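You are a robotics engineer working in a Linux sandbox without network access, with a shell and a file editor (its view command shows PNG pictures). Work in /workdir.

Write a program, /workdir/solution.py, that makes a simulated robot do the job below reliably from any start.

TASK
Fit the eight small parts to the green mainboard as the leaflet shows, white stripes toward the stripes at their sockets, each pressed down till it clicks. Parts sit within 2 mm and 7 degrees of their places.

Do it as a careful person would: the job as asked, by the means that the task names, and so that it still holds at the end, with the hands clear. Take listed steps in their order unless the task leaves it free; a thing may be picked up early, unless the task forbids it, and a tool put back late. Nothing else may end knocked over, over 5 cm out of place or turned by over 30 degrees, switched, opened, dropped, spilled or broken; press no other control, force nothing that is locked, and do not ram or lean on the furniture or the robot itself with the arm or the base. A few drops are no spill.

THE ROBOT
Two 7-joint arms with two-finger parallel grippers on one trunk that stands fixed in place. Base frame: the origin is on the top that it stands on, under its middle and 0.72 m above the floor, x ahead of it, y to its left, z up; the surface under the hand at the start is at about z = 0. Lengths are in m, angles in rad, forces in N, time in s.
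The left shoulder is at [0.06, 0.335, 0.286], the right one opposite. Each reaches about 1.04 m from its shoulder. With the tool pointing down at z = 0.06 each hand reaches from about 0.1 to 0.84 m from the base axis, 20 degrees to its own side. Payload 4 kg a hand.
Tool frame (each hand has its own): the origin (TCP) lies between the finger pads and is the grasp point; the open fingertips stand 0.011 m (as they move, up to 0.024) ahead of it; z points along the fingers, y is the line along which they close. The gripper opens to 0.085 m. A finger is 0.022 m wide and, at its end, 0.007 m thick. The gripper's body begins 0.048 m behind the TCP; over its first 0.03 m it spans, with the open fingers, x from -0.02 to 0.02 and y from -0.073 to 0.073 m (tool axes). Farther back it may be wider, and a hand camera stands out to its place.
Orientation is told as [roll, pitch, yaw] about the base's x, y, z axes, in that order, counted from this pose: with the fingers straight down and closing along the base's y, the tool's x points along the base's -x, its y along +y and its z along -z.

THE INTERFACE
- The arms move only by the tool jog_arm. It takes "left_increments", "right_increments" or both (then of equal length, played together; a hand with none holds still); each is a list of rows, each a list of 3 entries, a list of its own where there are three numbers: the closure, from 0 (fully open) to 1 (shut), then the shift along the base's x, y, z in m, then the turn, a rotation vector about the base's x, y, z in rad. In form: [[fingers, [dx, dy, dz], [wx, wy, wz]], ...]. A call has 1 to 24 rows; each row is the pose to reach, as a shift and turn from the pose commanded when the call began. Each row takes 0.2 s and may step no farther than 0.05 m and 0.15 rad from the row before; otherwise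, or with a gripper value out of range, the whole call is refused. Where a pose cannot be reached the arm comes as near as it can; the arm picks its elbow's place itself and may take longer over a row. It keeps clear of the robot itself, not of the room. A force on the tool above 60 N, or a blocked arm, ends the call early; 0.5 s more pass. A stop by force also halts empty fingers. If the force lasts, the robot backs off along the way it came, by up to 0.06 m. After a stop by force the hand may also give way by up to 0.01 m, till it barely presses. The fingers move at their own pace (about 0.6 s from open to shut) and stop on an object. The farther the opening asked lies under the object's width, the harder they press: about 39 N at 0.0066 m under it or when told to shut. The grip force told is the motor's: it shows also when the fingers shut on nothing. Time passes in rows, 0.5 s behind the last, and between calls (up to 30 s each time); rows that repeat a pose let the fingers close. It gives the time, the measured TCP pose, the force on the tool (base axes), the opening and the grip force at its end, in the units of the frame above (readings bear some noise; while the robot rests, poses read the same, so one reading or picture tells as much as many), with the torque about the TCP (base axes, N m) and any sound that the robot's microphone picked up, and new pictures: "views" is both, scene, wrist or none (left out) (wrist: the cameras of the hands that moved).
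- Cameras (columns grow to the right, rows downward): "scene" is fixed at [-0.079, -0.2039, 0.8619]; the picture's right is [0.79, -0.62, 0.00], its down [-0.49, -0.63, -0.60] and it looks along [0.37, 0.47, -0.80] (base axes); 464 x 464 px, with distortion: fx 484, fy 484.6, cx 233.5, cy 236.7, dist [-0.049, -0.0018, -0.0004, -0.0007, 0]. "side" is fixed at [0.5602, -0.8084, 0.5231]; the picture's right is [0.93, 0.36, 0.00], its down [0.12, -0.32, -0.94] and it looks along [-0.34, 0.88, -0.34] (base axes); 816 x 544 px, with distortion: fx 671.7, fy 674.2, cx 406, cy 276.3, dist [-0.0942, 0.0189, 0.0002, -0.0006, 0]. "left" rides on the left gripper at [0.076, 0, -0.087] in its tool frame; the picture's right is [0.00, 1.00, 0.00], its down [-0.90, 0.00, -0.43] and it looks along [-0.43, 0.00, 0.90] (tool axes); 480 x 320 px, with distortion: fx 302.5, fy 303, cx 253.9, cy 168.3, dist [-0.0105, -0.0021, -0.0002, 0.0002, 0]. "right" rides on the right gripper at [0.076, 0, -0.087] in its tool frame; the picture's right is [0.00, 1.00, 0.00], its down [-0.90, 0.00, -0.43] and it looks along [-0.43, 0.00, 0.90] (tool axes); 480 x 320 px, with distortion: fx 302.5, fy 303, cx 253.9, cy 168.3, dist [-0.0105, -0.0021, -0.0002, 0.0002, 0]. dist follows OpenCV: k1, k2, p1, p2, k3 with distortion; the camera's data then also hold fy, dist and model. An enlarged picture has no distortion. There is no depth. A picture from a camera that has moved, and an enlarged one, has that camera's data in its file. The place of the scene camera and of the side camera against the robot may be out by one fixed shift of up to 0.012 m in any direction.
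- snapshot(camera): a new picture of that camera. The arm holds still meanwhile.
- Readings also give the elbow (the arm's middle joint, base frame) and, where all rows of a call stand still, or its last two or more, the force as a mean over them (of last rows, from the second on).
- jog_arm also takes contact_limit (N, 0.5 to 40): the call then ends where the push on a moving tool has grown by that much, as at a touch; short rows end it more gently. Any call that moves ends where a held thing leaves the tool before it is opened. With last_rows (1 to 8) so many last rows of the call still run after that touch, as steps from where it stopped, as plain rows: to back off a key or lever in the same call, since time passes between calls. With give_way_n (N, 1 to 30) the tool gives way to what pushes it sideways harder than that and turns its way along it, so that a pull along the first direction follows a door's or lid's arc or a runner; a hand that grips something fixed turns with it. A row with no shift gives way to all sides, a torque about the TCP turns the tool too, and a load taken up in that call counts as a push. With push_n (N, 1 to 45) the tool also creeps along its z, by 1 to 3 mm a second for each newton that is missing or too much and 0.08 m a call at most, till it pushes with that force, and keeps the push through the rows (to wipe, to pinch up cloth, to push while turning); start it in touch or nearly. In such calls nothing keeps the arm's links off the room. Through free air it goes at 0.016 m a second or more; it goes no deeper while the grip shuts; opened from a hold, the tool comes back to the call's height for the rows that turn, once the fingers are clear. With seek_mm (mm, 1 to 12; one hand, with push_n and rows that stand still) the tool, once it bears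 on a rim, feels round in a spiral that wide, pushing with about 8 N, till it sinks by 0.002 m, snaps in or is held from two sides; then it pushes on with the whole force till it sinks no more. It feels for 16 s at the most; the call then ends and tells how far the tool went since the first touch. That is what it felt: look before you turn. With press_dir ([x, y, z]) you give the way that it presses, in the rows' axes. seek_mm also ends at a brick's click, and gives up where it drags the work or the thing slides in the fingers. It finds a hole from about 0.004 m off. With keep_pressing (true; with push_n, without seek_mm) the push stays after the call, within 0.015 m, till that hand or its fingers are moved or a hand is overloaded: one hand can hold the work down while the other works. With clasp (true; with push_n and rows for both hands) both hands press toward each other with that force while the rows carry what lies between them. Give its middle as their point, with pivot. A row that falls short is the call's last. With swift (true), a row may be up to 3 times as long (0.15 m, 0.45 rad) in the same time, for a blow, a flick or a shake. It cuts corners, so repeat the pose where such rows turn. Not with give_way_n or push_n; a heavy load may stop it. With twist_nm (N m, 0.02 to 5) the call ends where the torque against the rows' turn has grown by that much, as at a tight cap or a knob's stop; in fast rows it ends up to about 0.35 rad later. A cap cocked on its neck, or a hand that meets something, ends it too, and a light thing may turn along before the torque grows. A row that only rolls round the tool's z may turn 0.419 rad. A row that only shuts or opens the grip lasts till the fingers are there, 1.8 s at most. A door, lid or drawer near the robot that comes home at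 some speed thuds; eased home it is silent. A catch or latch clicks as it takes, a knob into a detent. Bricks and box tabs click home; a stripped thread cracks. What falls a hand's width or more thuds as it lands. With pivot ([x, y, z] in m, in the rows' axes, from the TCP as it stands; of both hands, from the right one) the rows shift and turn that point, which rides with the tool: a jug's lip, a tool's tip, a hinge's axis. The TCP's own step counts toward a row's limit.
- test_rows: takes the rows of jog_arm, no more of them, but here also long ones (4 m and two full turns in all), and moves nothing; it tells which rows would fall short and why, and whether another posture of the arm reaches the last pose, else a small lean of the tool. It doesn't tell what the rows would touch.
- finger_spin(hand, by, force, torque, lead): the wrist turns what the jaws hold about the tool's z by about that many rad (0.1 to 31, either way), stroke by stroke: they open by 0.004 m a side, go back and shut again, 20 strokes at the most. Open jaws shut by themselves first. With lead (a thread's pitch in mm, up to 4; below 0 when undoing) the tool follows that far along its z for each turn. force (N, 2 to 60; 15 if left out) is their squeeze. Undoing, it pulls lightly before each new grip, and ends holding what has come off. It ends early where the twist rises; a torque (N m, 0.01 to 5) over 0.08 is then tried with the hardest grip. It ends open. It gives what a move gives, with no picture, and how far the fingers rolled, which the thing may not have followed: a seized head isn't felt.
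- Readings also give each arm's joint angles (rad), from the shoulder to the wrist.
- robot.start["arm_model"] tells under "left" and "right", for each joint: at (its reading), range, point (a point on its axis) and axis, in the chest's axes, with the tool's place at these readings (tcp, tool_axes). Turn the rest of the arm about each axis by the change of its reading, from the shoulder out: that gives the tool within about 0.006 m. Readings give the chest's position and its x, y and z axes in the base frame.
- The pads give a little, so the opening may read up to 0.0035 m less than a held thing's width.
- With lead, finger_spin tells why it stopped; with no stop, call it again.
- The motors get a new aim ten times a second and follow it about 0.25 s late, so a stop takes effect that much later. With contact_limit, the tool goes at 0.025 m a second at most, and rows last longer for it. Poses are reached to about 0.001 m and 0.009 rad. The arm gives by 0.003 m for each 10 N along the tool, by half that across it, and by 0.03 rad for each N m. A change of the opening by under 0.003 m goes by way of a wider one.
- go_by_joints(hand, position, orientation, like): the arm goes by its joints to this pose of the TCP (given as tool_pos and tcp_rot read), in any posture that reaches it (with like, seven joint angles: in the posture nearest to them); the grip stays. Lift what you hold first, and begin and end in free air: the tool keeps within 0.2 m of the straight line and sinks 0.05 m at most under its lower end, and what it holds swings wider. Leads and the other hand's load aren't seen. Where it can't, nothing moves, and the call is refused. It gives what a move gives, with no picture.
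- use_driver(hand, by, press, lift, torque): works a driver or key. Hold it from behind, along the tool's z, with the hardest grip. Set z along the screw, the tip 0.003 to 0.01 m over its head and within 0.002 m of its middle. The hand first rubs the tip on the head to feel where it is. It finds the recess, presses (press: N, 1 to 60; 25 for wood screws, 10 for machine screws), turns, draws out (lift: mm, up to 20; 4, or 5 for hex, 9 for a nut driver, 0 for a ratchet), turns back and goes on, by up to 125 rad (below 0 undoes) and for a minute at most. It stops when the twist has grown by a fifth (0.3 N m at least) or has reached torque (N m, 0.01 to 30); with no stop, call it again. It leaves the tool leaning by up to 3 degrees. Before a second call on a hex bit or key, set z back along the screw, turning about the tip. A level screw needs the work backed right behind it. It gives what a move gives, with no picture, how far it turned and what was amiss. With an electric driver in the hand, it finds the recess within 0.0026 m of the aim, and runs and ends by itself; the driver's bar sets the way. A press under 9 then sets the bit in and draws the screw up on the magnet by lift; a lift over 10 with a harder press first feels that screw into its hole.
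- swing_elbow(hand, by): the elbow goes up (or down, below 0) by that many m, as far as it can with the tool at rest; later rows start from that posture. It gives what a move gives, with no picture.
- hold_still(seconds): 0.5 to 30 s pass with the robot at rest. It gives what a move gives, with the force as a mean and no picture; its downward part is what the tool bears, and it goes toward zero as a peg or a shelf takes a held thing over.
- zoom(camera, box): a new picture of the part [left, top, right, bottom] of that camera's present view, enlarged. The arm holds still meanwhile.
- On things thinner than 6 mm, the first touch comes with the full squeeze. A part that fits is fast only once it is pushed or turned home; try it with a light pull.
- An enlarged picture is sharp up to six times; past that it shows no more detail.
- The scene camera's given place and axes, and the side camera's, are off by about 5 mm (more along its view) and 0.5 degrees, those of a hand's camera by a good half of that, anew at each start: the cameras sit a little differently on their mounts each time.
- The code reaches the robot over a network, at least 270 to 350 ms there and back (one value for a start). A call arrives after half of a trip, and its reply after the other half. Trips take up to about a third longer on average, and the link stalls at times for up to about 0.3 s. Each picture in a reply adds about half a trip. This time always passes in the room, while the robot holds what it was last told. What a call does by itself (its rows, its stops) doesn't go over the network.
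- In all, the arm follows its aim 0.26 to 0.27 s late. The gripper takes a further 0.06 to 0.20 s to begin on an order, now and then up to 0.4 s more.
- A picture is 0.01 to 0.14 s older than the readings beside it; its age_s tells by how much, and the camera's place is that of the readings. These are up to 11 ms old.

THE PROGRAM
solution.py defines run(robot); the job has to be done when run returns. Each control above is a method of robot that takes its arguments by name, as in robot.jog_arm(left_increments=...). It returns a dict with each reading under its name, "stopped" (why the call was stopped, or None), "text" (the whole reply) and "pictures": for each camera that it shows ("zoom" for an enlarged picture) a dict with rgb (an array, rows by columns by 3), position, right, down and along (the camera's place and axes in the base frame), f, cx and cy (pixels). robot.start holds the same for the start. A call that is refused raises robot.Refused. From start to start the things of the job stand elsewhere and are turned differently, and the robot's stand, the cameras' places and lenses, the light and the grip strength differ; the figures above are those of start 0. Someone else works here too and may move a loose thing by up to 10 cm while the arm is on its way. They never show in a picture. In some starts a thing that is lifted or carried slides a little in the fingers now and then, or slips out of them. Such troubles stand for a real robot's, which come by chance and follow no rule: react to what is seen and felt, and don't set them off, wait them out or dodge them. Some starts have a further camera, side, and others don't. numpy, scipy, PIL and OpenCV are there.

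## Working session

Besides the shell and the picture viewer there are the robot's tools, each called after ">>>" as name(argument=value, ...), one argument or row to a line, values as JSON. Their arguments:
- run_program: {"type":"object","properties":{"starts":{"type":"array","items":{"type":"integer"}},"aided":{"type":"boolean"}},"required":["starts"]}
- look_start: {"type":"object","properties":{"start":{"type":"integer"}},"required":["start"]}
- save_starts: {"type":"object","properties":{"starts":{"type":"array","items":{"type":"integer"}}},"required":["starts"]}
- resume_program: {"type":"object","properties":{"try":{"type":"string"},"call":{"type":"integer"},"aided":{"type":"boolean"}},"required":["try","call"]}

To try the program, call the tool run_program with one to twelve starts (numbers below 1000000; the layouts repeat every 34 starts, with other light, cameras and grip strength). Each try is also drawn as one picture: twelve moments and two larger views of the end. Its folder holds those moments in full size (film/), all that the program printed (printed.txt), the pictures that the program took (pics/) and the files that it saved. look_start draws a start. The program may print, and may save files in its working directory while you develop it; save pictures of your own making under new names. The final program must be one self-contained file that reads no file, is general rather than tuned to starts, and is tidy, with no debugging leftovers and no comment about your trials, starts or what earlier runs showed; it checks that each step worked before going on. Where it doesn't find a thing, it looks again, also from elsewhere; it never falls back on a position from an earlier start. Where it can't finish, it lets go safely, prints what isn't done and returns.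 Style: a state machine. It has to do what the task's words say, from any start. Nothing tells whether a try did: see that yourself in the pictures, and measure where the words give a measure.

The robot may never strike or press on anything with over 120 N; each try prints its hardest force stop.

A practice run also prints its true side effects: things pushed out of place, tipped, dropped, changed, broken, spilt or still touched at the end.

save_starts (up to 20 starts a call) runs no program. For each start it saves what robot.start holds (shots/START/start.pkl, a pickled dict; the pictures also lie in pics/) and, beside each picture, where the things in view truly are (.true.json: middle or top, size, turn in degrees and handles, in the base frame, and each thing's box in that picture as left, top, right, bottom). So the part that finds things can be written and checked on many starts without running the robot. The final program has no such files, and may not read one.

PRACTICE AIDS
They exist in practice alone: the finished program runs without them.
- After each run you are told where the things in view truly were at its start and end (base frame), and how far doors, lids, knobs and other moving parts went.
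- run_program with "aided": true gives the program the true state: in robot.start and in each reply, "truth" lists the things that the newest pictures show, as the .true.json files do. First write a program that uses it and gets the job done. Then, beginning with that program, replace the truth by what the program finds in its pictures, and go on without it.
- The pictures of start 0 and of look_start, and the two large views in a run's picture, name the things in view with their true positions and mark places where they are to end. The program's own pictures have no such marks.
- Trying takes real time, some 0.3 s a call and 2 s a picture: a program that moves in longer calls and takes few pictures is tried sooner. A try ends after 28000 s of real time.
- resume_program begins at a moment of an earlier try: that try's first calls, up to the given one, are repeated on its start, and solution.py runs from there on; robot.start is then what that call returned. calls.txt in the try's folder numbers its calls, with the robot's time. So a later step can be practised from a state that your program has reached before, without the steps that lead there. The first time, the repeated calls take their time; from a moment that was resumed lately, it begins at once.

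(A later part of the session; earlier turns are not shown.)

```bash
cd /workdir && cat src/g_arm.py src/i_rig.py; cat dev/hook.py; cat dev/brief.sh dev/ed.py
```

```text
# ---------------------------------------------------------------- arm model

SHOULDER = {"left": np.array([0.06, 0.33, 0.286]), "right": np.array([0.06, -0.33, 0.286])}
SENSE = {"left": np.array([-1, 1, 1, 1, 1, 1, 1]), "right": np.array([1, 1, -1, 1, -1, 1, -1])}
UPPER_ARM, FOREARM, HAND_LENGTH = 0.4208, 0.3144, 0.3095
JOINT_HIGH = np.array([3.054, 2.199, 3.054, 2.531, 3.054, 2.042, 3.054])
JOINT_LOW = np.array([-3.054, -2.199, -3.054, 0.25, -3.054, -2.042, -3.054])
SWIVELS = np.repeat([0.0, -0.3, 0.3, -0.6, 0.6, -0.95, 0.95], 2)
BRANCHES = np.resize([1, -1], len(SWIVELS))
HALF_TURN = np.diag([-1.0, -1.0, 1.0])
TOOL_DOWN = np.diag([-1.0, 1.0, -1.0])
NOMINAL_MOUNT = pose((0.076, 0, -0.087), turn(-0.4451 * Y) @ turn(math.pi / 2 * Z))
FULL_OPENING = 0.085


def about(axis, angles):
    """Rotation matrices about the x (0), y (1) or z (2) axis for an array of angles."""
    out = np.zeros(np.shape(angles) + (3, 3))
    first, second = (axis + 1) % 3, (axis + 2) % 3
    out[..., axis, axis] = 1
    out[..., first, first] = out[..., second, second] = np.cos(angles)
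    out[..., second, first] = np.sin(angles)
    out[..., first, second] = -out[..., second, first]
    return out


def poses(positions, rotations):
    out = np.zeros(np.broadcast_shapes(positions.shape[:-1], rotations.shape[:-2]) + (4, 4))
    out[..., :3, :3], out[..., :3, 3], out[..., 3, 3] = rotations, positions, 1
    return out


def forward(hand, joints):
    """Elbow, wrist and tool pose for joint angles (..., 7)."""
    q = np.moveaxis(joints * SENSE[hand], -1, 0)
    upper = about(2, q[0]) @ about(1, q[1])
    lower = upper @ about(2, q[2]) @ about(1, q[3])
    tool = lower @ about(2, q[4]) @ about(1, q[5]) @ about(2, q[6]) @ HALF_TURN
    elbow = SHOULDER[hand] + UPPER_ARM * upper[..., 2]
    wrist = elbow + FOREARM * lower[..., 2]
    return elbow, wrist, poses(wrist + HAND_LENGTH * tool[..., 2], tool)


def postures(hand, tools):
    """Joint angles (..., posture, 7) for tool poses, over all elbow swivels and wrist branches."""
    rotation = tools[..., None, :3, :3]
    span = tools[..., None, :3, 3] - HAND_LENGTH * rotation[..., 2] - SHOULDER[hand]
    length = np.linalg.norm(span, axis=-1, keepdims=True)
    along = span / length
    up = unit(Z - along[..., 2:] * along)
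    foot = (length ** 2 + UPPER_ARM ** 2 - FOREARM ** 2) / (2 * length)
    outward = np.cos(SWIVELS)[:, None] * up + np.sin(SWIVELS)[:, None] * np.cross(along, up)
    upper = unit(foot * along + np.sqrt(np.maximum(UPPER_ARM ** 2 - foot ** 2, 0)) * outward)
    lower = unit(span - UPPER_ARM * upper)
    ahead = np.where(np.sum(upper[..., :2] * along[..., :2], axis=-1) < 0, -1, 1)
    q1, q2 = np.arctan2(ahead * upper[..., 1], ahead * upper[..., 0]), ahead * np.arccos(upper[..., 2])
    frame = about(2, q1) @ about(1, q2)
    bent = np.einsum("...ij,...i->...j", frame, lower)
    q3, q4 = np.arctan2(bent[..., 1], bent[..., 0]), np.arccos(np.clip(bent[..., 2], -1, 1))
    rest = np.swapaxes(frame @ about(2, q3) @ about(1, q4), -1, -2) @ rotation @ HALF_TURN
    q5 = np.arctan2(BRANCHES * rest[..., 1, 2], BRANCHES * rest[..., 0, 2])
    q6 = BRANCHES * np.arccos(np.clip(rest[..., 2, 2], -1, 1))
    q7 = np.arctan2(BRANCHES * rest[..., 2, 1], -BRANCHES * rest[..., 2, 0])
    q4 = np.where(length[..., 0] < UPPER_ARM - FOREARM + 0.01, math.pi, q4)
    return np.stack([q1, q2, q3, q4, q5, q6, q7], -1) * SENSE[hand]


def joint_room(joints):
    return np.minimum(JOINT_HIGH - joints, joints - JOINT_LOW).min(-1)


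def tip_reach(opening):
    """How far the fingertips stand ahead of the TCP; they swing forward as they shut."""
    return math.sqrt(0.0575 ** 2 - (opening / 2 - 0.0057) ** 2) - 0.0331


@functools.lru_cache(maxsize=200)
def hand_balls(opening, spread=0.0):
    """Balls (x, y, z, radius) that cover the hand, with a margin that grows away from the tips.

    The fingers are covered from this opening to one that is wider by `spread`.
    """
    balls = [(0, 0, -78, 30), (0, 0, -115, 48), (81, 0, -98, 27), (52, 0, -112, 25), (-48, 0, -120, 34),
             (0, 0, -165, 54), (52, 24, -168, 36), (52, -24, -168, 36), (0, 0, -215, 54), (0, 0, -262, 56)]
    for width in {opening, opening + spread}:
        pad, tip = width / 2 / MM, tip_reach(width) / MM
        for side in (-1, 1):
            balls += [(x, side * (pad + out), tip - 2, 2) for x in (-9, 0, 9) for out in (2, 5)]
            balls += [(x, side * (pad + 6.7), tip - back, 6.7) for x in (-4.5, 4.5) for back in (14, 26)]
            balls += [(0, side * (pad + 14), tip - 46, 21), (0, side * (44 + pad / 4), -68, 25)]
    return np.array(balls) * MM


def load_balls(kind, held):
    """Balls that cover a part held at this pose in the tool frame."""
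    low, high = kind.shape.bounds
    radius = kind.shape.size.min() / 4 + MM
    spans = [np.linspace(a + radius - MM, b - radius + MM, 2 + (b - a > 5 * radius)) for a, b in zip(low, high)]
    centres = apply(held, list(itertools.product(*spans)))
    return np.column_stack([centres, np.full(len(centres), radius)])


def arm_balls(hand, elbow, wrist):
    """Centres (..., n, 3) and radii of balls along the upper arm and the forearm."""
    upper, lower = np.linspace(0.45, 1, 4)[:, None], np.linspace(0.2, 1, 5)[:, None]
    elbow, wrist = elbow[..., None, :], wrist[..., None, :]
    centres = np.concatenate([SHOULDER[hand] + upper * (elbow - SHOULDER[hand]), elbow + lower * (wrist - elbow)], -2)
    return centres, np.array([0.06, 0.06, 0.062, 0.072, 0.062, 0.058, 0.056, 0.056, 0.06])


def carried(tools, balls):
    """Centres (..., n, 3) of balls that ride with the tool."""
    return balls[:, :3] @ np.swapaxes(tools[..., :3, :3], -1, -2) + tools[..., None, :3, 3]


# ---------------------------------------------------------------- clearance


def block(frame, low, high, rounding=0.0):
    """An obstacle: the box from low to high in a frame, grown by `rounding`."""
    low, high = np.array(low, float), np.array(high, float)
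    return inverse(frame @ pose((low + high) / 2)), (high - low) / 2, rounding


def capsule(start, end, radius):
    line = np.subtract(end, start)
    rotation = Rotation.align_vectors([line], [Z])[0].as_matrix()
    return block(pose(start, rotation), (0, 0, 0), (0, 0, np.linalg.norm(line)), radius)


def gap(centres, radii, blocks):
    """Least distance from a set of balls (..., n, 3) to any of the blocks."""
    flat = centres.reshape(-1, 3)
    nearest = np.full(len(flat), 1.0)
    low, high = flat.min(0), flat.max(0)
    middle, reach = (low + high) / 2, np.linalg.norm(high - low) / 2 + 0.15
    for frame, half, rounding in blocks:
        if np.linalg.norm(np.maximum(np.abs(apply(frame, middle)) - half, 0)) < reach + rounding:
            beyond = np.abs(flat @ frame[:3, :3].T + frame[:3, 3]) - half
            outside = np.maximum(beyond, 0)
            distance = np.sqrt(np.einsum("nc,nc->n", outside, outside)) + np.minimum(beyond.max(1), 0)
            nearest = np.minimum(nearest, distance - rounding)
    return (nearest.reshape(centres.shape[:-1]) - radii).min(-1)


def own_gap(hand, elbow, centres, radii):
    """Least distance from the hand's balls to its own upper arm."""
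    line = (elbow - SHOULDER[hand])[..., None, :]
    offset = centres - SHOULDER[hand]
    share = np.clip(np.sum(offset * line, axis=-1, keepdims=True) / UPPER_ARM ** 2, 0, 1)
    return (np.linalg.norm(offset - share * line, axis=-1) - radii - 0.052).min(-1)


def robot_blocks():
    """The table top and the parts of the robot that never move."""
    blocks = [block(pose(), (-3, -3, -1), (3, 3, 0)), capsule((0, 0, 0), (0, 0, 0.045), 0.054),
              block(pose(), (-0.1, -0.03, 0.08), (0.068, 0.03, 0.116), 0.003),
              capsule((0, 0, 0.12), (-0.16, 0, 0.9), 0.03), capsule((-0.1, -0.05, 0.97), (-0.1, 0.05, 0.97), 0.1)]
    for shoulder in SHOULDER.values():
        blocks += [capsule(shoulder * (1, 1, 0), shoulder, 0.048), capsule(shoulder - 0.03 * Z, shoulder, 0.066)]
    return blocks


ROBOT_BLOCKS = robot_blocks()

# The hands stay near the board: behind it, to its left and to its right stand other things.
BEYOND_WORK_SPACE = (((-2, 0.425, 0), (2, 1, 2)), ((-1.5, -2, 0), (-0.455, 0.02, 2)),
                     ((0.3, -0.08, 0), (0.45, 0.1, 0.04)), ((0.44, -0.15, 0), (1, 0.2, 0.14)),
                     ((0.31, 0.215, 0), (1, 0.43, 0.14)), ((0.31, 0.28, 0), (1, 0.43, 0.275)))


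def arm_blocks(hand, joints):
    elbow, wrist, tool = forward(hand, joints)
    return [capsule(SHOULDER[hand], elbow, 0.07), capsule(elbow, wrist, 0.065),
            capsule(wrist, apply(tool, -0.15 * Z), 0.06), block(tool, (-0.06, -0.07, -0.19), (0.09, 0.07, 0.02), 0.01)]


# ---------------------------------------------------------------- the robot

GIVE = 0.00025      # m for each N on the tool


class Setback(Exception):
    """A step did not work."""


class Refusal(Setback):
    """The robot would not make a move."""


def finger_shape(opening):
    """The fingers as the hand's camera sees them; they leave the edges of a held part free."""
    pad, tip = opening / 2 / MM, tip_reach(opening) / MM
    boxes = []
    for side in (-1, 1):
        boxes += [box("hand", 0, side * (pad + 4.5), 22, 7, tip - 40, tip - 0.5),
                  box("hand", 0, side * (pad + 10), 18, 9, tip - 40, tip - 3),
                  box("hand", 0, side * (pad + 22), 36, 42, -70, tip - 34)]
    return Shape(boxes, 100)


class Rig:
    """The robot's controls and cameras in terms of poses."""

    def __init__(self, robot):
        self.robot, self.reading = robot, robot.start
        self.aim = {hand: self.tool(hand) for hand in HANDS}
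        self.closure = dict.fromkeys(HANDS, 0.0)
        self.clicked = False
        self.pictures = dict(robot.start["pictures"])
        self.fixed_cameras = [name for name in ("scene", "side") if name in self.pictures]
        self.mount = dict.fromkeys(HANDS, NOMINAL_MOUNT)
        self.mount.update({name: told_camera(self.pictures[name]) for name in self.fixed_cameras})

    def tool(self, hand):
        rotation = Rotation.from_euler("xyz", self.reading[f"{hand}_tcp_rot"]).as_matrix()
        return pose(self.reading[f"{hand}_tool_pos"], rotation @ TOOL_DOWN)

    def joints(self, hand):
        return np.array(self.reading[f"{hand}_joint angles"], float)

    def opening(self, hand):
        return float(np.clip(self.reading[f"{hand}_gripper_width"], 0, FULL_OPENING))

    def force(self, hand):
        return np.array(self.reading[f"{hand}_wrist_force"], float)

    def command(self, control, hand, target, /, **arguments):
        """Makes a call that moves a hand to the target; returns why it stopped early, or None."""
        try:
            self.reading = control(**arguments)
        except self.robot.Refused as refusal:
            raise Refusal(f"a move was refused: {refusal}") from refusal
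        stopped = self.reading["stopped"]
        self.clicked |= any(word in str(self.reading.get("heard")) for word in ("snap", "click"))
        distance, angle = apart(self.tool(hand), target)
        self.aim[hand] = self.tool(hand) if stopped or distance > 0.006 or angle > 0.06 else target
        return stopped

    def jog(self, hand, waypoints, pace=0.02, **options):
        """Moves along straight lines through the poses, by at most `pace` a row."""
        origin = last = self.aim[hand]
        rows = []
        for target in waypoints:
            step = np.r_[target[:3, 3] - last[:3, 3], turn_vector(target @ inverse(last))]
            count = math.ceil(max(np.linalg.norm(step[:3]) / pace, np.linalg.norm(step[3:]) / 0.1, 1))
            count = min(count, 24 // len(waypoints))
            for share in np.arange(1, count + 1) / count:
                frame = nudged(last, share * step, last[:3, 3])
                rows.append([self.closure[hand], (frame[:3, 3] - origin[:3, 3]).tolist(),
                             turn_vector(frame @ inverse(origin)).tolist()])
            last = target
        return self.command(self.robot.jog_arm, hand, last, **{f"{hand}_increments": rows}, **options)

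    def set_opening(self, hand, opening):
        self.closure[hand] = float(np.clip(1 - opening / FULL_OPENING, 0, 1))
        self.jog(hand, [self.aim[hand]] * 3)

    def settle(self, hand, target, tolerance):
        """Corrects what is left between the measured pose and the target."""
        for gain in (0.8, 0.6, 0.5):
            tool = self.tool(hand)
            distance, angle = apart(tool, target)
            if distance < tolerance and angle < 0.02:
                return
            step = gain * np.r_[target[:3, 3] - tool[:3, 3], turn_vector(target @ inverse(tool))]
            if self.jog(hand, [nudged(self.aim[hand], step, self.aim[hand][:3, 3])], contact_limit=6):
                return

    def press_down(self, hand, force, seek_mm):
        """Feels for a hole, presses into it and takes the push off again."""
        self.clicked = False
        self.jog(hand, [self.aim[hand]] * 3, push_n=force, seek_mm=seek_mm, press_dir=[0, 0, -1])
        if not self.reading["stopped"]:
            self.aim[hand] = shifted(self.tool(hand), -GIVE * self.force(hand))
            self.jog(hand, [self.tool(hand)])

    def go_to(self, hand, joints, halvings=2):
        """Goes by the joints to a posture; a step that is refused is made in smaller ones."""
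        tool = forward(hand, joints)[2]
        angles = Rotation.from_matrix(tool[:3, :3] @ TOOL_DOWN).as_euler("xyz")
        try:
            stopped = self.command(self.robot.go_by_joints, hand, tool, hand=hand, position=tool[:3, 3].tolist(),
                                   orientation=angles.tolist(), like=joints.tolist())
        except Refusal:
            if halvings:
                self.go_to(hand, (self.joints(hand) + joints) / 2, halvings - 1)
                return self.go_to(hand, joints, halvings - 1)
            stopped = self.jog(hand, [tool])
            if not alike(self.tool(hand), tool, 0.01, 0.08):
                raise
        if stopped:
            raise Setback(f"a move was stopped: {stopped}")

    def follow(self, hand, path):
        """Goes through the postures, in steps that keep the tool near its line."""
        for goal in path:
            start = self.joints(hand)
            count = math.ceil(max(swing(start, goal) / 1.1, abs(goal[6] - start[6]) / 2.8, 1))
            for joints in np.linspace(start, goal, count + 1)[1:]:
                self.go_to(hand, joints)

    def view(self, camera, picture=None):
        """A picture of the camera as it stands now; by default its last whole one."""
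        picture = picture or self.pictures[camera]
        if camera not in HANDS:
            return View(picture, self.mount[camera])
        tool = self.tool(camera)
        return View(picture, tool @ self.mount[camera], [(finger_shape(self.opening(camera)), tool)])

    def snapshot(self, camera):
        self.pictures[camera] = self.robot.snapshot(camera=camera)["pictures"][camera]
        return self.view(camera)

    def zoom(self, camera, point, radius):
        """An enlarged picture that shows at least this radius about a point."""
        whole = self.view(camera)
        share = np.clip(2 * radius / whole.pixel_size(point) / whole.size.min(), 1 / 6, 1)
        half = share * whole.size / 2
        centre = np.clip(whole.project(point), half, whole.size - half)
        frame = np.rint(np.r_[centre - half, centre + half]).astype(int).tolist()
        return self.view(camera, self.robot.zoom(camera=camera, box=frame)["pictures"]["zoom"])




# ======== development hooks (not part of the final program)
import pickle as _pickle, time as _time, traceback as _tb
np.set_printoptions(precision=4, suppress=True, linewidth=200)
_LOG = []
def _fmt(F):
    return f"{(F[:3,3]*1000).round(1)} yaw {math.degrees(math.atan2(F[1,0],F[0,0])):.1f} tilt {math.degrees(math.acos(np.clip(F[2,2],-1,1))):.1f}"
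def _keep(tag, view, **kw):
    _LOG.append(dict(tag=tag, pic=view.pic, frame=view.frame, hand=view.hand, **kw)); return len(_LOG)-1
_vi = View.__init__
def _view_init(self, picture, frame=None, cover=()):
    _vi(self, picture, frame, cover); self.pic = picture; self.hand = [(s.low[0,1], f) for s, f in cover]
View.__init__ = _view_init
def _wrap(name, show):
    f = globals()[name]
    def w(*a, **k):
        t = _time.process_time(); r = f(*a, **k); print(f"    {name} [{_time.process_time()-t:.1f}s]", show(r, *a, **k)); return r
    globals()[name] = w
_wrap('locate_part', lambda r, v, kind, place, grounds, o: f"#{_keep('part', v, kind=kind.name, place=place, grounds=grounds, fit=r[0])} {kind.name} at {(place*1000).round()} {grounds} -> c {(apply(r[0], kind.shape.centre)*1000).round(1) if r[0] is not None else None} {_fmt(r[0])[-24:] if r[0] is not None else ''} a {r[1]:.2f}")
_wrap('locate_held', lambda r, v, kind, tool, held, o: f"#{_keep('held', v, kind=kind.name, tool=tool, prior=held, fit=tool@r[0])} d {((apply(r[0],kind.shape.centre)-apply(held,kind.shape.centre))*1000).round(2)} rot {(turn_vector(r[0]@inverse(held))).round(3)} a {r[1]:.2f} | c {(apply(tool@r[0],kind.shape.centre)*1000).round(1)} {_fmt(tool@r[0])[-22:]} prior c {(apply(tool@held,kind.shape.centre)*1000).round(1)}")
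_wrap('refit_board', lambda r, v, *a: f"#{_keep('board', v, fit=r[0])} {_fmt(r[0])} a {r[1]:.2f}")
_wrap('locate_board', lambda r, v: f"{_fmt(r[0]) if r[0] is not None else None} a {r[1]:.2f}")
_wrap('locate_leaflet', lambda r, vs, b: f"{(apply(r[0], LEAFLET.centre)*1000).round() if r[0] is not None else None} {_fmt(r[0]) if r[0] is not None else None} a {r[1]:.2f}")
_wrap('spots', lambda r, v, b, bodies, sc: f"#{_keep('spots', v, board=b, leaflet=sc[0][1])} {len(r)}")
_wrap('calibrate_mount', lambda r, s, b: f"mount {((inverse(NOMINAL_MOUNT)@r[0])[:3,3]*1000).round(1)} {(turn_vector(inverse(NOMINAL_MOUNT)@r[0])*1000).round(1)} board {_fmt(r[1])} scatter {r[2]:.1f}")
def _plan(m, *a):
    if m is None: return None
    ti = lambda F: round(math.degrees(math.acos(np.clip(-(F@m.grip.tool)[2,2],-1,1))))
    return f"{m.part.kind.name} {m.hand} socket {m.socket} cost {m.cost:.1f} {m.grip.family} tilt {ti(m.part.frame)}/{ti(m.goal)} tip {(apply(m.grip.tool, tip_reach(m.grip.width)*Z)*1000).round(1)} goal {_fmt(m.goal)}"
_wrap('plan_transfer', _plan)
_cmd = Rig.command
def _command(self, control, hand, target, /, **k):
    try: s = _cmd(self, control, hand, target, **k)
    except Refusal as e:
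        print('      REFUSED', hand, self.joints(hand).round(3).tolist(), np.round(k.get('like', 0), 3).tolist(), self.joints(other_hand(hand)).round(3).tolist(), e); raise
    r = self.reading; self.calls = getattr(self, 'calls', 0) + 1
    o = {a: b for a, b in k.items() if a in ('contact_limit', 'push_n', 'seek_mm')}
    err = (self.tool(hand)[:3,3]-target[:3,3])*1000
    if s or 'push_n' in k or r.get('heard') or np.linalg.norm(err) > 2.5 or _VERBOSE or ('like' in k and np.abs(self.joints(hand)-k['like']).max() > 0.15):
        print(f"      t{r['clock']} {'joints' if 'like' in k else 'jog'} {o} err {err.round(1)} rot {apart(self.tool(hand),target)[1]:.3f} F {r[hand+'_wrist_force']} w {r[hand+'_gripper_width']} {r.get('heard') or ''} {r.get(f'the {hand} tool went since the first touch') or ''} {(s or '')[:90]}", (self.joints(hand)-k['like']).round(2) if 'like' in k else '')
    return s
Rig.command = _command
_VERBOSE = _TRUTH = False
def _state(name):
    f = getattr(Job, name)
    def w(self):
        print(f"{name.upper()} t{self.rig.reading['clock']} cpu{_time.process_time():.0f}"); return f(self)
    setattr(Job, name, w)
for _s in State:
    if _s is not State.DONE: _state(_s.name.lower())
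_is = Job.is_seated
def _is_seated(self, socket):
    global fit_edges
    f = fit_edges
    def w(views, shape, frame, *a, **k):
        r = f(views, shape, frame, *a, **k); D = inverse(frame)@r[0]
        print(f"    seated? #{_keep('seated', views[0], kind=SOCKETS[socket][0].name, fit=r[0], seat=frame)} {(D[:3,3]*1000).round(1)} {turn_vector(D).round(3)} a {r[1]:.2f}"); return r
    fit_edges = w
    try: return _is(self, socket)
    finally: fit_edges = f
Job.is_seated = _is_seated
class _Spy:
    def __init__(self, robot): self._r = robot
    def __getattr__(self, n): return getattr(self._r, n)
    def zoom(self, **k):
        r = self._r.zoom(**k)
        T = [t for t in r.get('truth') or [] if any(w in t['name'] for w in ('module', 'relay', 'fuse', 'connector'))]
        p = r['pictures']['zoom']; ray = np.array(p['along'])+np.array(p['right'])*(240-p['cx'])/p['f']+np.array(p['down'])*(160-p['cy'])/p['f']
        if k['camera'] in HANDS and _TRUTH:
            q = self._r.hold_still(seconds=0.5) if not T else r
            T = [t for t in q.get('truth') or [] if any(w in t['name'] for w in ('module', 'relay', 'fuse', 'connector'))]
            T.sort(key=lambda t: -unit(np.array(t['centre'])-p['position'])@ray)
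            if T: print('      truth', [(t['name'][:9], t['centre'], t['yaw'], t['tilt']) for t in T[:1]])
        return r
def run(robot):
    job = Job(_Spy(robot))
    try: job.run()
    except Exception: print(_tb.format_exc())
    _pickle.dump(dict(log=_LOG, board=job.bench.board, mount=job.rig.mount, leaflet=job.bench.leaflet), open('log.pkl', 'wb'))
#!/bin/sh
# brief.sh run-folder : the log without routine lines
cut -c1-${W:-190} /workdir/runs/$1/printed.txt | grep -v '^REACH t\|^GRASP t\|^LIFT t\|^CARRY t\|^RELEASE t\|^CHECK t\|^INSERT t\|^ALIGN t\|spots \[\|joints {} err.*    \[' | sed 's/stopped in row.*//'
def edit(name,*pairs):
    import glob
    p=glob.glob(f'/workdir/src/{name}_*.py')[0] if len(name)==1 else name; s=open(p).read()
    for a,b in zip(pairs[::2],pairs[1::2]):
        assert s.count(a)==1,(name,s.count(a),a[:70]); s=s.replace(a,b)
    open(p,'w').write(s)
def between(name,start,end,new):
    import glob
    p=glob.glob(f'/workdir/src/{name}_*.py')[0]; s=open(p).read()
    assert s.count(start)==1,(s.count(start),start); i=s.index(start); j=s.index(end,i) if end else len(s)
    open(p,'w').write(s[:i]+new+s[j:])
```

```bash
cd /workdir && dev/brief.sh 011_start2 | awk '/flat fuse/{f=1} f' | tail -n +1 | grep -n "" | sed -n '1,400p' | grep -v "truth\|err \[" | cut -c1-170 | awk 'NR<6 || NR>60' | head -120
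```

```text
2:    locate_part [0.8s] #8 flat fuse at [133. 377.  12.] [0.0] -> c [127.8 382.    2.1]  1.7] yaw 46.8 tilt 87.1 a 0.73
4:    locate_part [1.6s] #9 driver module at [297. 465.  12.] [0.0] -> c [296.3 465.9  11.5] 0. ] yaw -116.8 tilt 0.0 a 0.70
6:    locate_part [1.5s] #10 driver module at [369. 407.  12.] [0.0] -> c [367.2 403.9  11.5]  -0. ] yaw -8.2 tilt 0.0 a 0.75
8:    locate_part [2.0s] #11 driver module at [355. 315.  12.] [0.0] -> c [354.9 314.6  11.5]  -0. ] yaw 69.2 tilt 0.0 a 0.67
10:    locate_part [0.9s] #12 power connector at [ 69. 173.  11.] [0.0] -> c [ 68.3 170.5  10.5] -0. ] yaw -31.8 tilt 0.0 a 0.66
110:    plan_transfer [8.9s] flat fuse left socket None cost 25.7 (0, 310, 1) tilt 37/37 tip [0. 5. 1.] goal [247.9 123.2   1.7] yaw 135.0 tilt 87.1
112:    locate_part [1.1s] #56 flat fuse at [171. 375.   2.] [0.0] -> c [170.9 375.1   2.1]  1.7] yaw 77.3 tilt 87.1 a 0.68
115:    locate_held [0.1s] #58 d [-0.03  0.   -0.02] rot [ 0.002 -0.01  -0.002] a 0.64 | c [194.8 369.2  70.6] .1] yaw 77.4 tilt 86.6 prior c [194.8 369.2  70.6]
116:SET_DOWN t495.7 cpu151
118:    locate_held [0.0s] #59 d [ 0.07  0.03 -0.14] rot [ 0.    -0.009 -0.   ] a 0.63 | c [272.5 147.   70.9] 3] yaw 135.0 tilt 86.8 prior c [272.5 147.   70.7]
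120:CHOOSE t506.9 cpu151
121:    plan_transfer [19.4s] flat fuse left socket None cost 24.0 (0, 270, 1) tilt 3/3 tip [ 0.  -0.9 12.2] goal [397.9  48.1   1.7] yaw 135.0 tilt 87.1
123:    locate_part [1.0s] #60 flat fuse at [255. 130.   2.] [0.0] -> c [254.7 130.6   2.1] 1.7] yaw 135.0 tilt 87.1 a 0.77
125:    locate_held [0.0s] #62 d [ 0.32 -0.13 -0.09] rot [ 0.002 -0.008 -0.002] a 0.65 | c [253.6 128.6  78.7] 2] yaw 135.1 tilt 86.8 prior c [253.7 128.9  78.7]
126:SET_DOWN t553.2 cpu172
128:    locate_held [0.0s] #63 d [ 0.04  0.04 -0.04] rot [ 0.001 -0.002 -0.   ] a 0.69 | c [403.6  53.2  78.9] 4] yaw 135.0 tilt 87.0 prior c [403.7  53.2  78.8]
130:CHOOSE t564.5 cpu172
131:    plan_transfer [15.0s] flat fuse left socket None cost 22.9 (0, 270, 1) tilt 3/3 tip [ 0.  -0.9 12.2] goal [397.9  48.1   1.7] yaw 135.0 tilt 87.1
133:    locate_part [1.1s] #64 flat fuse at [405.  55.   2.] [0.0] -> c [404.4  54.8   2.1] 1.7] yaw 135.5 tilt 87.1 a 0.76
136:    locate_held [0.1s] #66 d [-0.24 -0.13 -0.34] rot [ 0.001  0.005 -0.001] a 0.69 | c [403.1  53.2  79.3] 9] yaw 135.6 tilt 87.4 prior c [402.8  53.1  78.9]
137:SET_DOWN t599.7 cpu189
139:    locate_held [0.1s] #67 d [ 0.11  0.   -0.11] rot [ 0.001 -0.002 -0.003] a 0.70 | c [403.4  53.3  80.5]  ] yaw 135.2 tilt 87.3 prior c [403.4  53.4  80.4]
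141:CHOOSE t611.2 cpu189
142:    plan_transfer [16.2s] flat fuse left socket None cost 22.9 (0, 270, 1) tilt 3/3 tip [ 0.  -0.9 12.2] goal [397.9  48.1   1.7] yaw 135.0 tilt 87.1
144:    locate_part [0.9s] #68 flat fuse at [405.  55.   2.] [0.0] -> c [404.5  55.5   2.1] 1.7] yaw 135.1 tilt 87.1 a 0.76
146:    locate_held [0.0s] #70 d [0.08 0.09 0.26] rot [-0.002 -0.005  0.002] a 0.68 | c [403.5  53.1  79.5]  ] yaw 134.8 tilt 86.9 prior c [403.6  53.1  79.7]
147:SET_DOWN t646.8 cpu208
149:    locate_held [0.1s] #71 d [-0.21  0.02  0.33] rot [-0.002 -0.01   0.003] a 0.69 | c [403.4  53.6  78.3] 7] yaw 134.7 tilt 86.3 prior c [403.2  53.4  78.6]
151:CHOOSE t658.3 cpu208
152:    plan_transfer [16.6s] flat fuse left socket None cost 22.9 (0, 270, 1) tilt 3/3 tip [ 0.  -0.9 12.2] goal [397.9  48.1   1.7] yaw 135.0 tilt 87.1
154:    locate_part [1.2s] #72 flat fuse at [405.  55.   2.] [0.0] -> c [404.2  54.2   2.1] 1.7] yaw 134.6 tilt 87.1 a 0.77
156:    locate_held [0.1s] #74 d [-0.18  0.09  0.08] rot [-0.003 -0.009  0.004] a 0.69 | c [402.   53.   79.4] 8] yaw 134.5 tilt 86.8 prior c [402.   52.8  79.4]
157:SET_DOWN t694.8 cpu226
159:    locate_held [0.1s] #75 d [-0.15  0.06  0.29] rot [-0.002 -0.016  0.002] a 0.70 | c [403.7  54.   78.4] 7] yaw 134.9 tilt 85.9 prior c [403.6  53.9  78.7]
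161:CHOOSE t706.3 cpu226
162:    plan_transfer [15.2s] flat fuse left socket None cost 22.9 (0, 270, 1) tilt 3/3 tip [ 0.  -0.9 12.2] goal [397.9  48.1   1.7] yaw 135.0 tilt 87.1
164:    locate_part [1.0s] #76 flat fuse at [405.  55.   2.] [0.0] -> c [404.   54.6   2.1] 1.7] yaw 134.6 tilt 87.1 a 0.76
166:    locate_held [0.1s] #78 d [-0.01 -0.12 -0.23] rot [ 0.003 -0.005 -0.004] a 0.69 | c [402.4  53.1  79.4] 9] yaw 134.9 tilt 87.0 prior c [402.3  53.2  79.1]
167:SET_DOWN t741.2 cpu244
169:    locate_held [0.0s] #79 d [ 0.15 -0.03 -0.2 ] rot [-0.001  0.002 -0.001] a 0.70 | c [402.8  52.4  80.8] 3] yaw 135.0 tilt 87.1 prior c [402.9  52.5  80.6]
171:CHOOSE t752.8 cpu244
172:    plan_transfer [16.3s] flat fuse left socket None cost 22.9 (0, 270, 1) tilt 3/3 tip [ 0.  -0.9 12.2] goal [397.9  48.1   1.7] yaw 135.0 tilt 87.1
174:    locate_part [1.0s] #80 flat fuse at [405.  55.   2.] [0.0] -> c [404.8  55.3   2.1] 1.7] yaw 135.1 tilt 87.1 a 0.76
176:    locate_held [0.0s] #82 d [ 0.02 -0.09  0.15] rot [ 0.002 -0.012 -0.002] a 0.69 | c [404.1  54.7  79.2] 6] yaw 135.3 tilt 86.6 prior c [404.1  54.8  79.3]
177:SET_DOWN t788.3 cpu262
179:    locate_held [0.1s] #83 d [-0.07  0.01  0.13] rot [ 0.001 -0.008 -0.001] a 0.70 | c [403.8  53.4  78.8] 2] yaw 134.8 tilt 86.7 prior c [403.8  53.4  78.9]
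181:CHOOSE t800.0 cpu262
182:    plan_transfer [10.2s] flat fuse left socket None cost 22.9 (0, 270, 1) tilt 3/3 tip [ 0.  -0.9 12.2] goal [397.9  48.1   1.7] yaw 135.0 tilt 87.1
184:    locate_part [0.6s] #84 flat fuse at [405.  55.   2.] [0.0] -> c [404.7  54.4   2.1] 1.7] yaw 135.4 tilt 87.1 a 0.77
186:    locate_held [0.0s] #86 d [-0.33  0.21  0.47] rot [-0.006 -0.009  0.006] a 0.65 | c [403.8  54.2  78.6]  ] yaw 135.0 tilt 86.6 prior c [403.7  53.8  79. ]
187:SET_DOWN t828.8 cpu273
189:    locate_held [0.0s] #87 d [-0.12 -0.02  0.2 ] rot [-0.005 -0.01   0.006] a 0.67 | c [403.4  54.   79.2] 6] yaw 134.6 tilt 86.6 prior c [403.3  53.9  79.4]
191:CHOOSE t840.3 cpu273
192:    plan_transfer [13.8s] flat fuse left socket None cost 22.9 (0, 270, 1) tilt 3/3 tip [ 0.  -0.9 12.2] goal [397.9  48.1   1.7] yaw 135.0 tilt 87.1
194:    locate_part [1.0s] #88 flat fuse at [405.  55.   2.] [0.0] -> c [404.   54.4   2.1] 1.7] yaw 134.8 tilt 87.1 a 0.77
196:    locate_held [0.0s] #90 d [-0.19  0.23  0.55] rot [-0.004 -0.001  0.005] a 0.63 | c [402.8  54.   76.9] 5] yaw 134.7 tilt 87.3 prior c [402.8  53.6  77.4]
197:SET_DOWN t873.6 cpu289
199:    locate_held [0.1s] #91 d [-0.1  -0.02  0.25] rot [-0.004 -0.008  0.005] a 0.65 | c [403.2  53.7  78.6]  ] yaw 134.4 tilt 86.8 prior c [403.1  53.7  78.8]
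201:CHOOSE t885.1 cpu289
202:    plan_transfer [15.6s] flat fuse left socket None cost 22.9 (0, 270, 1) tilt 3/3 tip [ 0.  -0.9 12.2] goal [397.9  48.1   1.7] yaw 135.0 tilt 87.1
204:    locate_part [1.0s] #92 flat fuse at [405.  55.   2.] [0.0] -> c [404.4  53.7   2.1] 1.7] yaw 133.9 tilt 87.1 a 0.77
207:    locate_held [0.0s] #94 d [ 0.15  0.   -0.16] rot [-0.002  0.     0.004] a 0.69 | c [403.9  52.8  80.4]  ] yaw 133.9 tilt 87.3 prior c [404.   52.9  80.2]
208:SET_DOWN t920.5 cpu307
210:    locate_held [0.1s] #95 d [ 0.15 -0.01 -0.2 ] rot [-0.001  0.003  0.002] a 0.69 | c [403.1  53.5  80.2] 8] yaw 134.6 tilt 87.5 prior c [403.2  53.6  80. ]
212:CHOOSE t932.0 cpu307
213:    plan_transfer [16.4s] flat fuse left socket None cost 22.9 (0, 270, 1) tilt 3/3 tip [ 0.  -0.9 12.2] goal [397.9  48.1   1.7] yaw 135.0 tilt 87.1
215:    locate_part [1.0s] #96 flat fuse at [405.  55.   2.] [0.0] -> c [404.   54.8   2.1] 1.7] yaw 134.7 tilt 87.1 a 0.75
217:    locate_held [0.1s] #98 d [-0.27 -0.16 -0.52] rot [ 0.002  0.005 -0.004] a 0.69 | c [401.5  53.5  79.9] 4] yaw 134.9 tilt 87.4 prior c [401.2  53.4  79.3]
218:SET_DOWN t967.8 cpu325
220:    locate_held [0.0s] #99 d [ 0.16  0.01 -0.16] rot [ 0.    -0.006 -0.002] a 0.70 | c [403.6  53.1  80.9] 4] yaw 135.4 tilt 87.1 prior c [403.7  53.2  80.8]
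222:CHOOSE t979.4 cpu325
223:    plan_transfer [17.0s] flat fuse left socket None cost 22.9 (0, 270, 1) tilt 3/3 tip [ 0.  -0.9 12.2] goal [397.9  48.1   1.7] yaw 135.0 tilt 87.1
225:    locate_part [1.1s] #100 flat fuse at [405.  55.   2.] [0.0] -> c [404.4  55.4   2.1] 1.7] yaw 135.0 tilt 87.1 a 0.74
227:    locate_held [0.0s] #102 d [-0.54 -0.01 -0.16] rot [ 0.001 -0.008  0.002] a 0.69 | c [401.9  53.3  79.6] 1] yaw 135.0 tilt 86.6 prior c [401.5  52.9  79.4]
228:SET_DOWN t1016.6 cpu344
230:    locate_held [0.1s] #103 d [-0.07  0.04  0.18] rot [ 0.002 -0.009  0.001] a 0.69 | c [403.3  53.1  79.2] 6] yaw 134.8 tilt 86.6 prior c [403.3  53.1  79.3]
232:CHOOSE t1028.1 cpu344
233:    plan_transfer [17.5s] flat fuse left socket None cost 22.9 (0, 270, 1) tilt 3/3 tip [ 0.  -0.9 12.2] goal [397.9  48.1   1.7] yaw 135.0 tilt 87.1
235:    locate_part [1.1s] #104 flat fuse at [405.  55.   2.] [0.0] -> c [404.   55.2   2.1] 1.7] yaw 135.3 tilt 87.1 a 0.76
237:    locate_held [0.0s] #106 d [ 0.31 -0.09 -0.09] rot [-0.001 -0.008  0.001] a 0.70 | c [403.8  53.9  79.7] 2] yaw 135.5 tilt 86.6 prior c [404.   54.2  79.6]
238:SET_DOWN t1066.1 cpu364
240:    locate_held [0.1s] #107 d [ 0.17 -0.   -0.2 ] rot [-0.001 -0.007  0.001] a 0.69 | c [403.2  53.4  79.5]  ] yaw 135.0 tilt 86.7 prior c [403.3  53.6  79.3]
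242:CHOOSE t1077.4 cpu364
243:    plan_transfer [16.0s] flat fuse left socket None cost 22.9 (0, 270, 1) tilt 3/3 tip [ 0.  -0.9 12.2] goal [397.9  48.1   1.7] yaw 135.0 tilt 87.1
245:    locate_part [1.0s] #108 flat fuse at [405.  55.   2.] [0.0] -> c [404.8  55.2   2.1] 1.7] yaw 135.0 tilt 87.1 a 0.76
247:    locate_held [0.1s] #110 d [-0.17  0.23  0.59] rot [-0.005  0.002  0.007] a 0.65 | c [404.6  54.4  78.3] 7] yaw 134.7 tilt 86.9 prior c [404.7  54.1  78.8]
248:SET_DOWN t1113.6 cpu382
250:    locate_held [0.1s] #111 d [-0.16  0.02  0.34] rot [-0.006 -0.017  0.006] a 0.68 | c [402.8  53.5  78.8] 1] yaw 134.4 tilt 85.9 prior c [402.7  53.4  79.2]
252:CHOOSE t1125.2 cpu382
253:    plan_transfer [14.4s] flat fuse left socket None cost 22.9 (0, 270, 1) tilt 3/3 tip [ 0.  -0.9 12.2] goal [397.9  48.1   1.7] yaw 135.0 tilt 87.1
255:    locate_part [0.9s] #112 flat fuse at [405.  55.   2.] [0.0] -> c [404.1  54.1   2.1] 1.7] yaw 134.1 tilt 87.1 a 0.78
258:    locate_held [0.0s] #114 d [ 0.36 -0.14  0.55] rot [ 0.005  0.002 -0.006] a 0.67 | c [402.   50.9  79.2] 7] yaw 134.1 tilt 87.2 prior c [402.1  51.3  79.7]
259:SET_DOWN t1160.8 cpu398
261:    locate_held [0.1s] #115 d [-0.1   0.03  0.22] rot [ 0.004 -0.011 -0.002] a 0.69 | c [403.3  53.1  78.7] 1] yaw 135.0 tilt 86.6 prior c [403.2  52.9  78.9]
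263:CHOOSE t1172.7 cpu398
264:    plan_transfer [13.8s] flat fuse left socket None cost 22.9 (0, 270, 1) tilt 3/3 tip [ 0.  -0.9 12.2] goal [397.9  48.1   1.7] yaw 135.0 tilt 87.1
266:    locate_part [1.0s] #116 flat fuse at [405.  55.   2.] [0.0] -> c [404.1  54.3   2.1] 1.7] yaw 135.6 tilt 87.1 a 0.76
268:    locate_held [0.1s] #118 d [ 0.12 -0.11 -0.31] rot [ 0.001  0.002 -0.002] a 0.69 | c [403.1  52.3  79.1] 7] yaw 135.7 tilt 87.2 prior c [403.1  52.5  78.8]
269:SET_DOWN t1206.1 cpu414
271:    locate_held [0.0s] #119 d [ 0.17 -0.02 -0.23] rot [ 0.001  0.002 -0.002] a 0.69 | c [402.6  52.5  80.3] 8] yaw 135.3 tilt 87.3 prior c [402.7  52.6  80. ]
273:CHOOSE t1217.7 cpu414
274:FINISH t1217.7 cpu414
275:Not fitted: flat fuse, motor connector, power connector
```

```bash
cd /workdir && cat dev/show.py; cat dev/parts1.py; ls dev; ls shots | head -50; cat shots/28/pics/*scene*.true.json | head -60
```

```text
from common import *
g=load('a','b','c','d','e','f','g','h','i'); globals().update({k:v for k,v in g.items() if k[0]!='_'})
KN={k.name:k for k in KINDS+(HOLDER,)}
def log(run):
    n,_,s=str(run).partition('.')
    return pickle.load(open(glob.glob(f'/workdir/runs/{int(n):03d}_start{s or "*"}/log.pkl')[0],'rb'))
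def mkview(e):
    cover=[(finger_shape(max(0,2*(-y-0.008))),f) for y,f in e['hand']]
    return View(e['pic'],e['frame'],cover)
if __name__=='__main__':
    ims=[]; run=None
    for a in sys.argv[1:]:
        if ':' in a: run,a=a.split(':'); L=log(run)['log']
        raw=a.endswith('r'); e=L[int(a.rstrip('r'))]; v=mkview(e)
        if e.get('fit') is None or raw: im=np.clip(np.float32(e['pic']['rgb'])*130/np.median(v.rgb.max(-1)),0,255).astype('u1')
        else: im=overlay(g,v,KN[e['kind']].shape if 'kind' in e else BOARD,e['fit'])
        if im.shape[0]>320: s=min(480/im.shape[1],320/im.shape[0]); im=cv2.resize(im,None,fx=s,fy=s,interpolation=cv2.INTER_AREA)
        cv2.putText(im,f'{run}:{a}',(4,14),0,.5,(255,255,0),1); ims.append(im)
    if os.path.exists('/workdir/view/a.png'): os.remove('/workdir/view/a.png')
    sheet(ims,3)
# regression of locate_part on logged pictures
from show import *
import time,re,ast
def cases(run):
    n,_,s=run.partition('.'); d=glob.glob(f'/workdir/runs/{int(n):03d}_start{s or "*"}')[0]
    L=log(run); lines=open(d+'/printed.txt').read().split('\n'); seen=set()
    for i,l in enumerate(lines):
        m=re.search(r'locate_part \[.*?\] #(\d+)',l)
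        if not m: continue
        e=L['log'][int(m[1])]; t=ast.literal_eval(lines[i-1].split('truth ')[1])[0] if 'truth [' in lines[i-1] else None
        key=(e['kind'],tuple((e['frame'][:3,3]*200).round()),tuple((e['place']*200).round()))
        if key in seen: continue
        seen.add(key); yield run,int(m[1]),L,e,t,l
if __name__=='__main__':
  tot=0; ag=[]
  for run in sys.argv[1:]:
    for run,n,L,e,t,l in cases(run):
        v=mkview(e); kind=KN[e['kind']]; others=[(BOARD,L['board']),(BASE_PLATE,L['board'])]
        t0=time.process_time(); F,a=locate_part(v,kind,e['place'],e['grounds'],others); dt=time.process_time()-t0; tot+=dt
        old=float(l.split(' a ')[-1])
        if F is None: print(run,n,kind.name,'none',t); continue
        c=apply(F,kind.shape.centre); yaw=math.degrees(math.atan2(F[1,0],F[0,0]))
        d=np.linalg.norm(c-t[1])*1000 if t else -1; dy=((yaw-t[2]+180)%360-180) if t else 0
        if kind.symmetric or kind is HOLDER: dy=(dy+90)%180-90
        ag.append(a)
        if not kind.symmetric and kind is not HOLDER:
            s=lacks_stripe(v,kind,F,others), seems_reversed(v,kind,F,others)
            if s[0] or s[1]>0.7: print('   stripe',run,n,kind.name,s)
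        if d>2.5 or abs(dy)>2.5 or a<0.45 or a<old-0.04 or dt>4: print(run,n,kind.name,f'd {d:.1f} dyaw {dy:.1f} a {a:.2f} old {old:.2f} t {dt:.1f}',t[0] if t else None)
  print(len(ag),'mean',np.mean(ag).round(3),'time',round(tot))
armchk.py
armchk2.py
board.pkl
brief.sh
build.sh
cal0.py
cal1.py
cal2.py
common.py
ed.py
ex_base.py
ex_kin.py
explore8.py
find0.py
find1.py
find2.py
fing.py
fitboard.py
fitboard2.py
fitmodel.py
fitparts.py
fz.py
hard0.py
held0.py
held1.py
hook.py
k0.py
k1.py
lay.py
lay2.py
leaf0.py
mo.py
mont.py
mount006.pkl
parts1.py
plan0.py
r2.py
rect.py
room.py
sh1.py
show.py
t1.py
truth.py
0
1
10
11
12
13
14
15
16
17
18
19
2
20
21
22
23
24
25
26
27
28
29
3
30
31
32
33
4
5
6
7
8
9
{"time_s": 0.0, "things": [{"name": "driver module", "centre": [0.349, 0.449, 0.012], "size": [0.015, 0.022, 0.023], "yaw": 141.0, "tilt": 0, "foot_top_z": [0.0, 0.023], "box": [263, 201, 272, 212]}, {"name": "driver module", "centre": [0.277, 0.378, 0.012], "size": [0.015, 0.022, 0.023], "yaw": -31.0, "tilt": 0, "foot_top_z": [0.0, 0.023], "box": [245, 226, 254, 238]}, {"name": "driver module", "centre": [0.389, 0.193, 0.012], "size": [0.015, 0.022, 0.023], "yaw": -61.0, "tilt": 0, "foot_top_z": [0.0, 0.023], "box": [322, 271, 334, 286]}, {"name": "processor module", "centre": [0.351, 0.372, 0.01], "size": [0.021, 0.042, 0.02], "yaw": 19.0, "tilt": 0, "foot_top_z": [0.0, 0.02], "box": [272, 221, 289, 236]}, {"name": "plug-in relay", "centre": [0.139, 0.002, 0.017], "size": [0.024, 0.026, 0.033], "yaw": 17.0, "tilt": 0, "foot_top_z": [0.0, 0.033], "box": [235, 379, 255, 404]}, {"name": "flat fuse", "centre": [0.334, 0.244, 0.002], "size": [0.019, 0.005, 0.019], "yaw": 153.0, "tilt": 87, "foot_top_z": [-0.001, 0.005], "box": [290, 266, 300, 274]}, {"name": "motor connector", "centre":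 [0.209, 0.062, 0.011], "size": [0.02, 0.013, 0.021], "yaw": 101.0, "tilt": 0, "foot_top_z": [0.0, 0.021], "box": [265, 345, 277, 361]}, {"name": "power connector", "centre": [0.14, 0.184, 0.011], "size": [0.015, 0.013, 0.021], "yaw": -51.0, "tilt": 0, "foot_top_z": [0.0, 0.021], "box": [211, 305, 222, 316]}, {"name": "thumb nut", "centre": [0.305, -0.134, 0.022], "size": [0.025, 0.025, 0.026], "yaw": -90.0, "tilt": 0, "foot_top_z": [0.009, 0.035]}, {"name": "ring roller", "centre": [0.251, -0.122, 0.019], "size": [0.014, 0.013, 0.02], "yaw": -90.0, "tilt": 0, "foot_top_z": [0.009, 0.029]}, {"name": "thumb nut", "centre": [0.305, -0.186, 0.022], "size": [0.025, 0.025, 0.026], "yaw": -90.0, "tilt": 0, "foot_top_z": [0.009, 0.035]}, {"name": "ring roller", "centre": [0.251, -0.16, 0.019], "size": [0.014, 0.013, 0.02], "yaw": -90.0, "tilt": 0, "foot_top_z": [0.009, 0.029]}, {"name": "ring roller", "centre": [0.213, -0.122, 0.019], "size": [0.014, 0.013, 0.02], "yaw": -90.0, "tilt": 0, "foot_top_z": [0.009, 0.029]}, {"name": "mainboard leaflet", "centre": [0.541, 0.239, 0.133], "size": [0.42, 0.193, 0.265], "yaw": -91.0, "tilt": 0, "foot_top_z": [0.0, 0.265], "box": [304, 97, 473, 337]}, {"name": "peg holder", "centre": [0.265, -0.16, 0.008], "size": [0.116, 0.14, 0.015], "yaw": -90.0, "tilt": 0, "foot_top_z": [0.0, 0.015], "box": [299, 439, 311, 458]}, {"name": "ring roller", "centre": [0.213, -0.16, 0.019], "size": [0.014, 0.013, 0.02], "yaw": -90.0, "tilt": 0, "foot_top_z": [0.009, 0.029]}]}
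```

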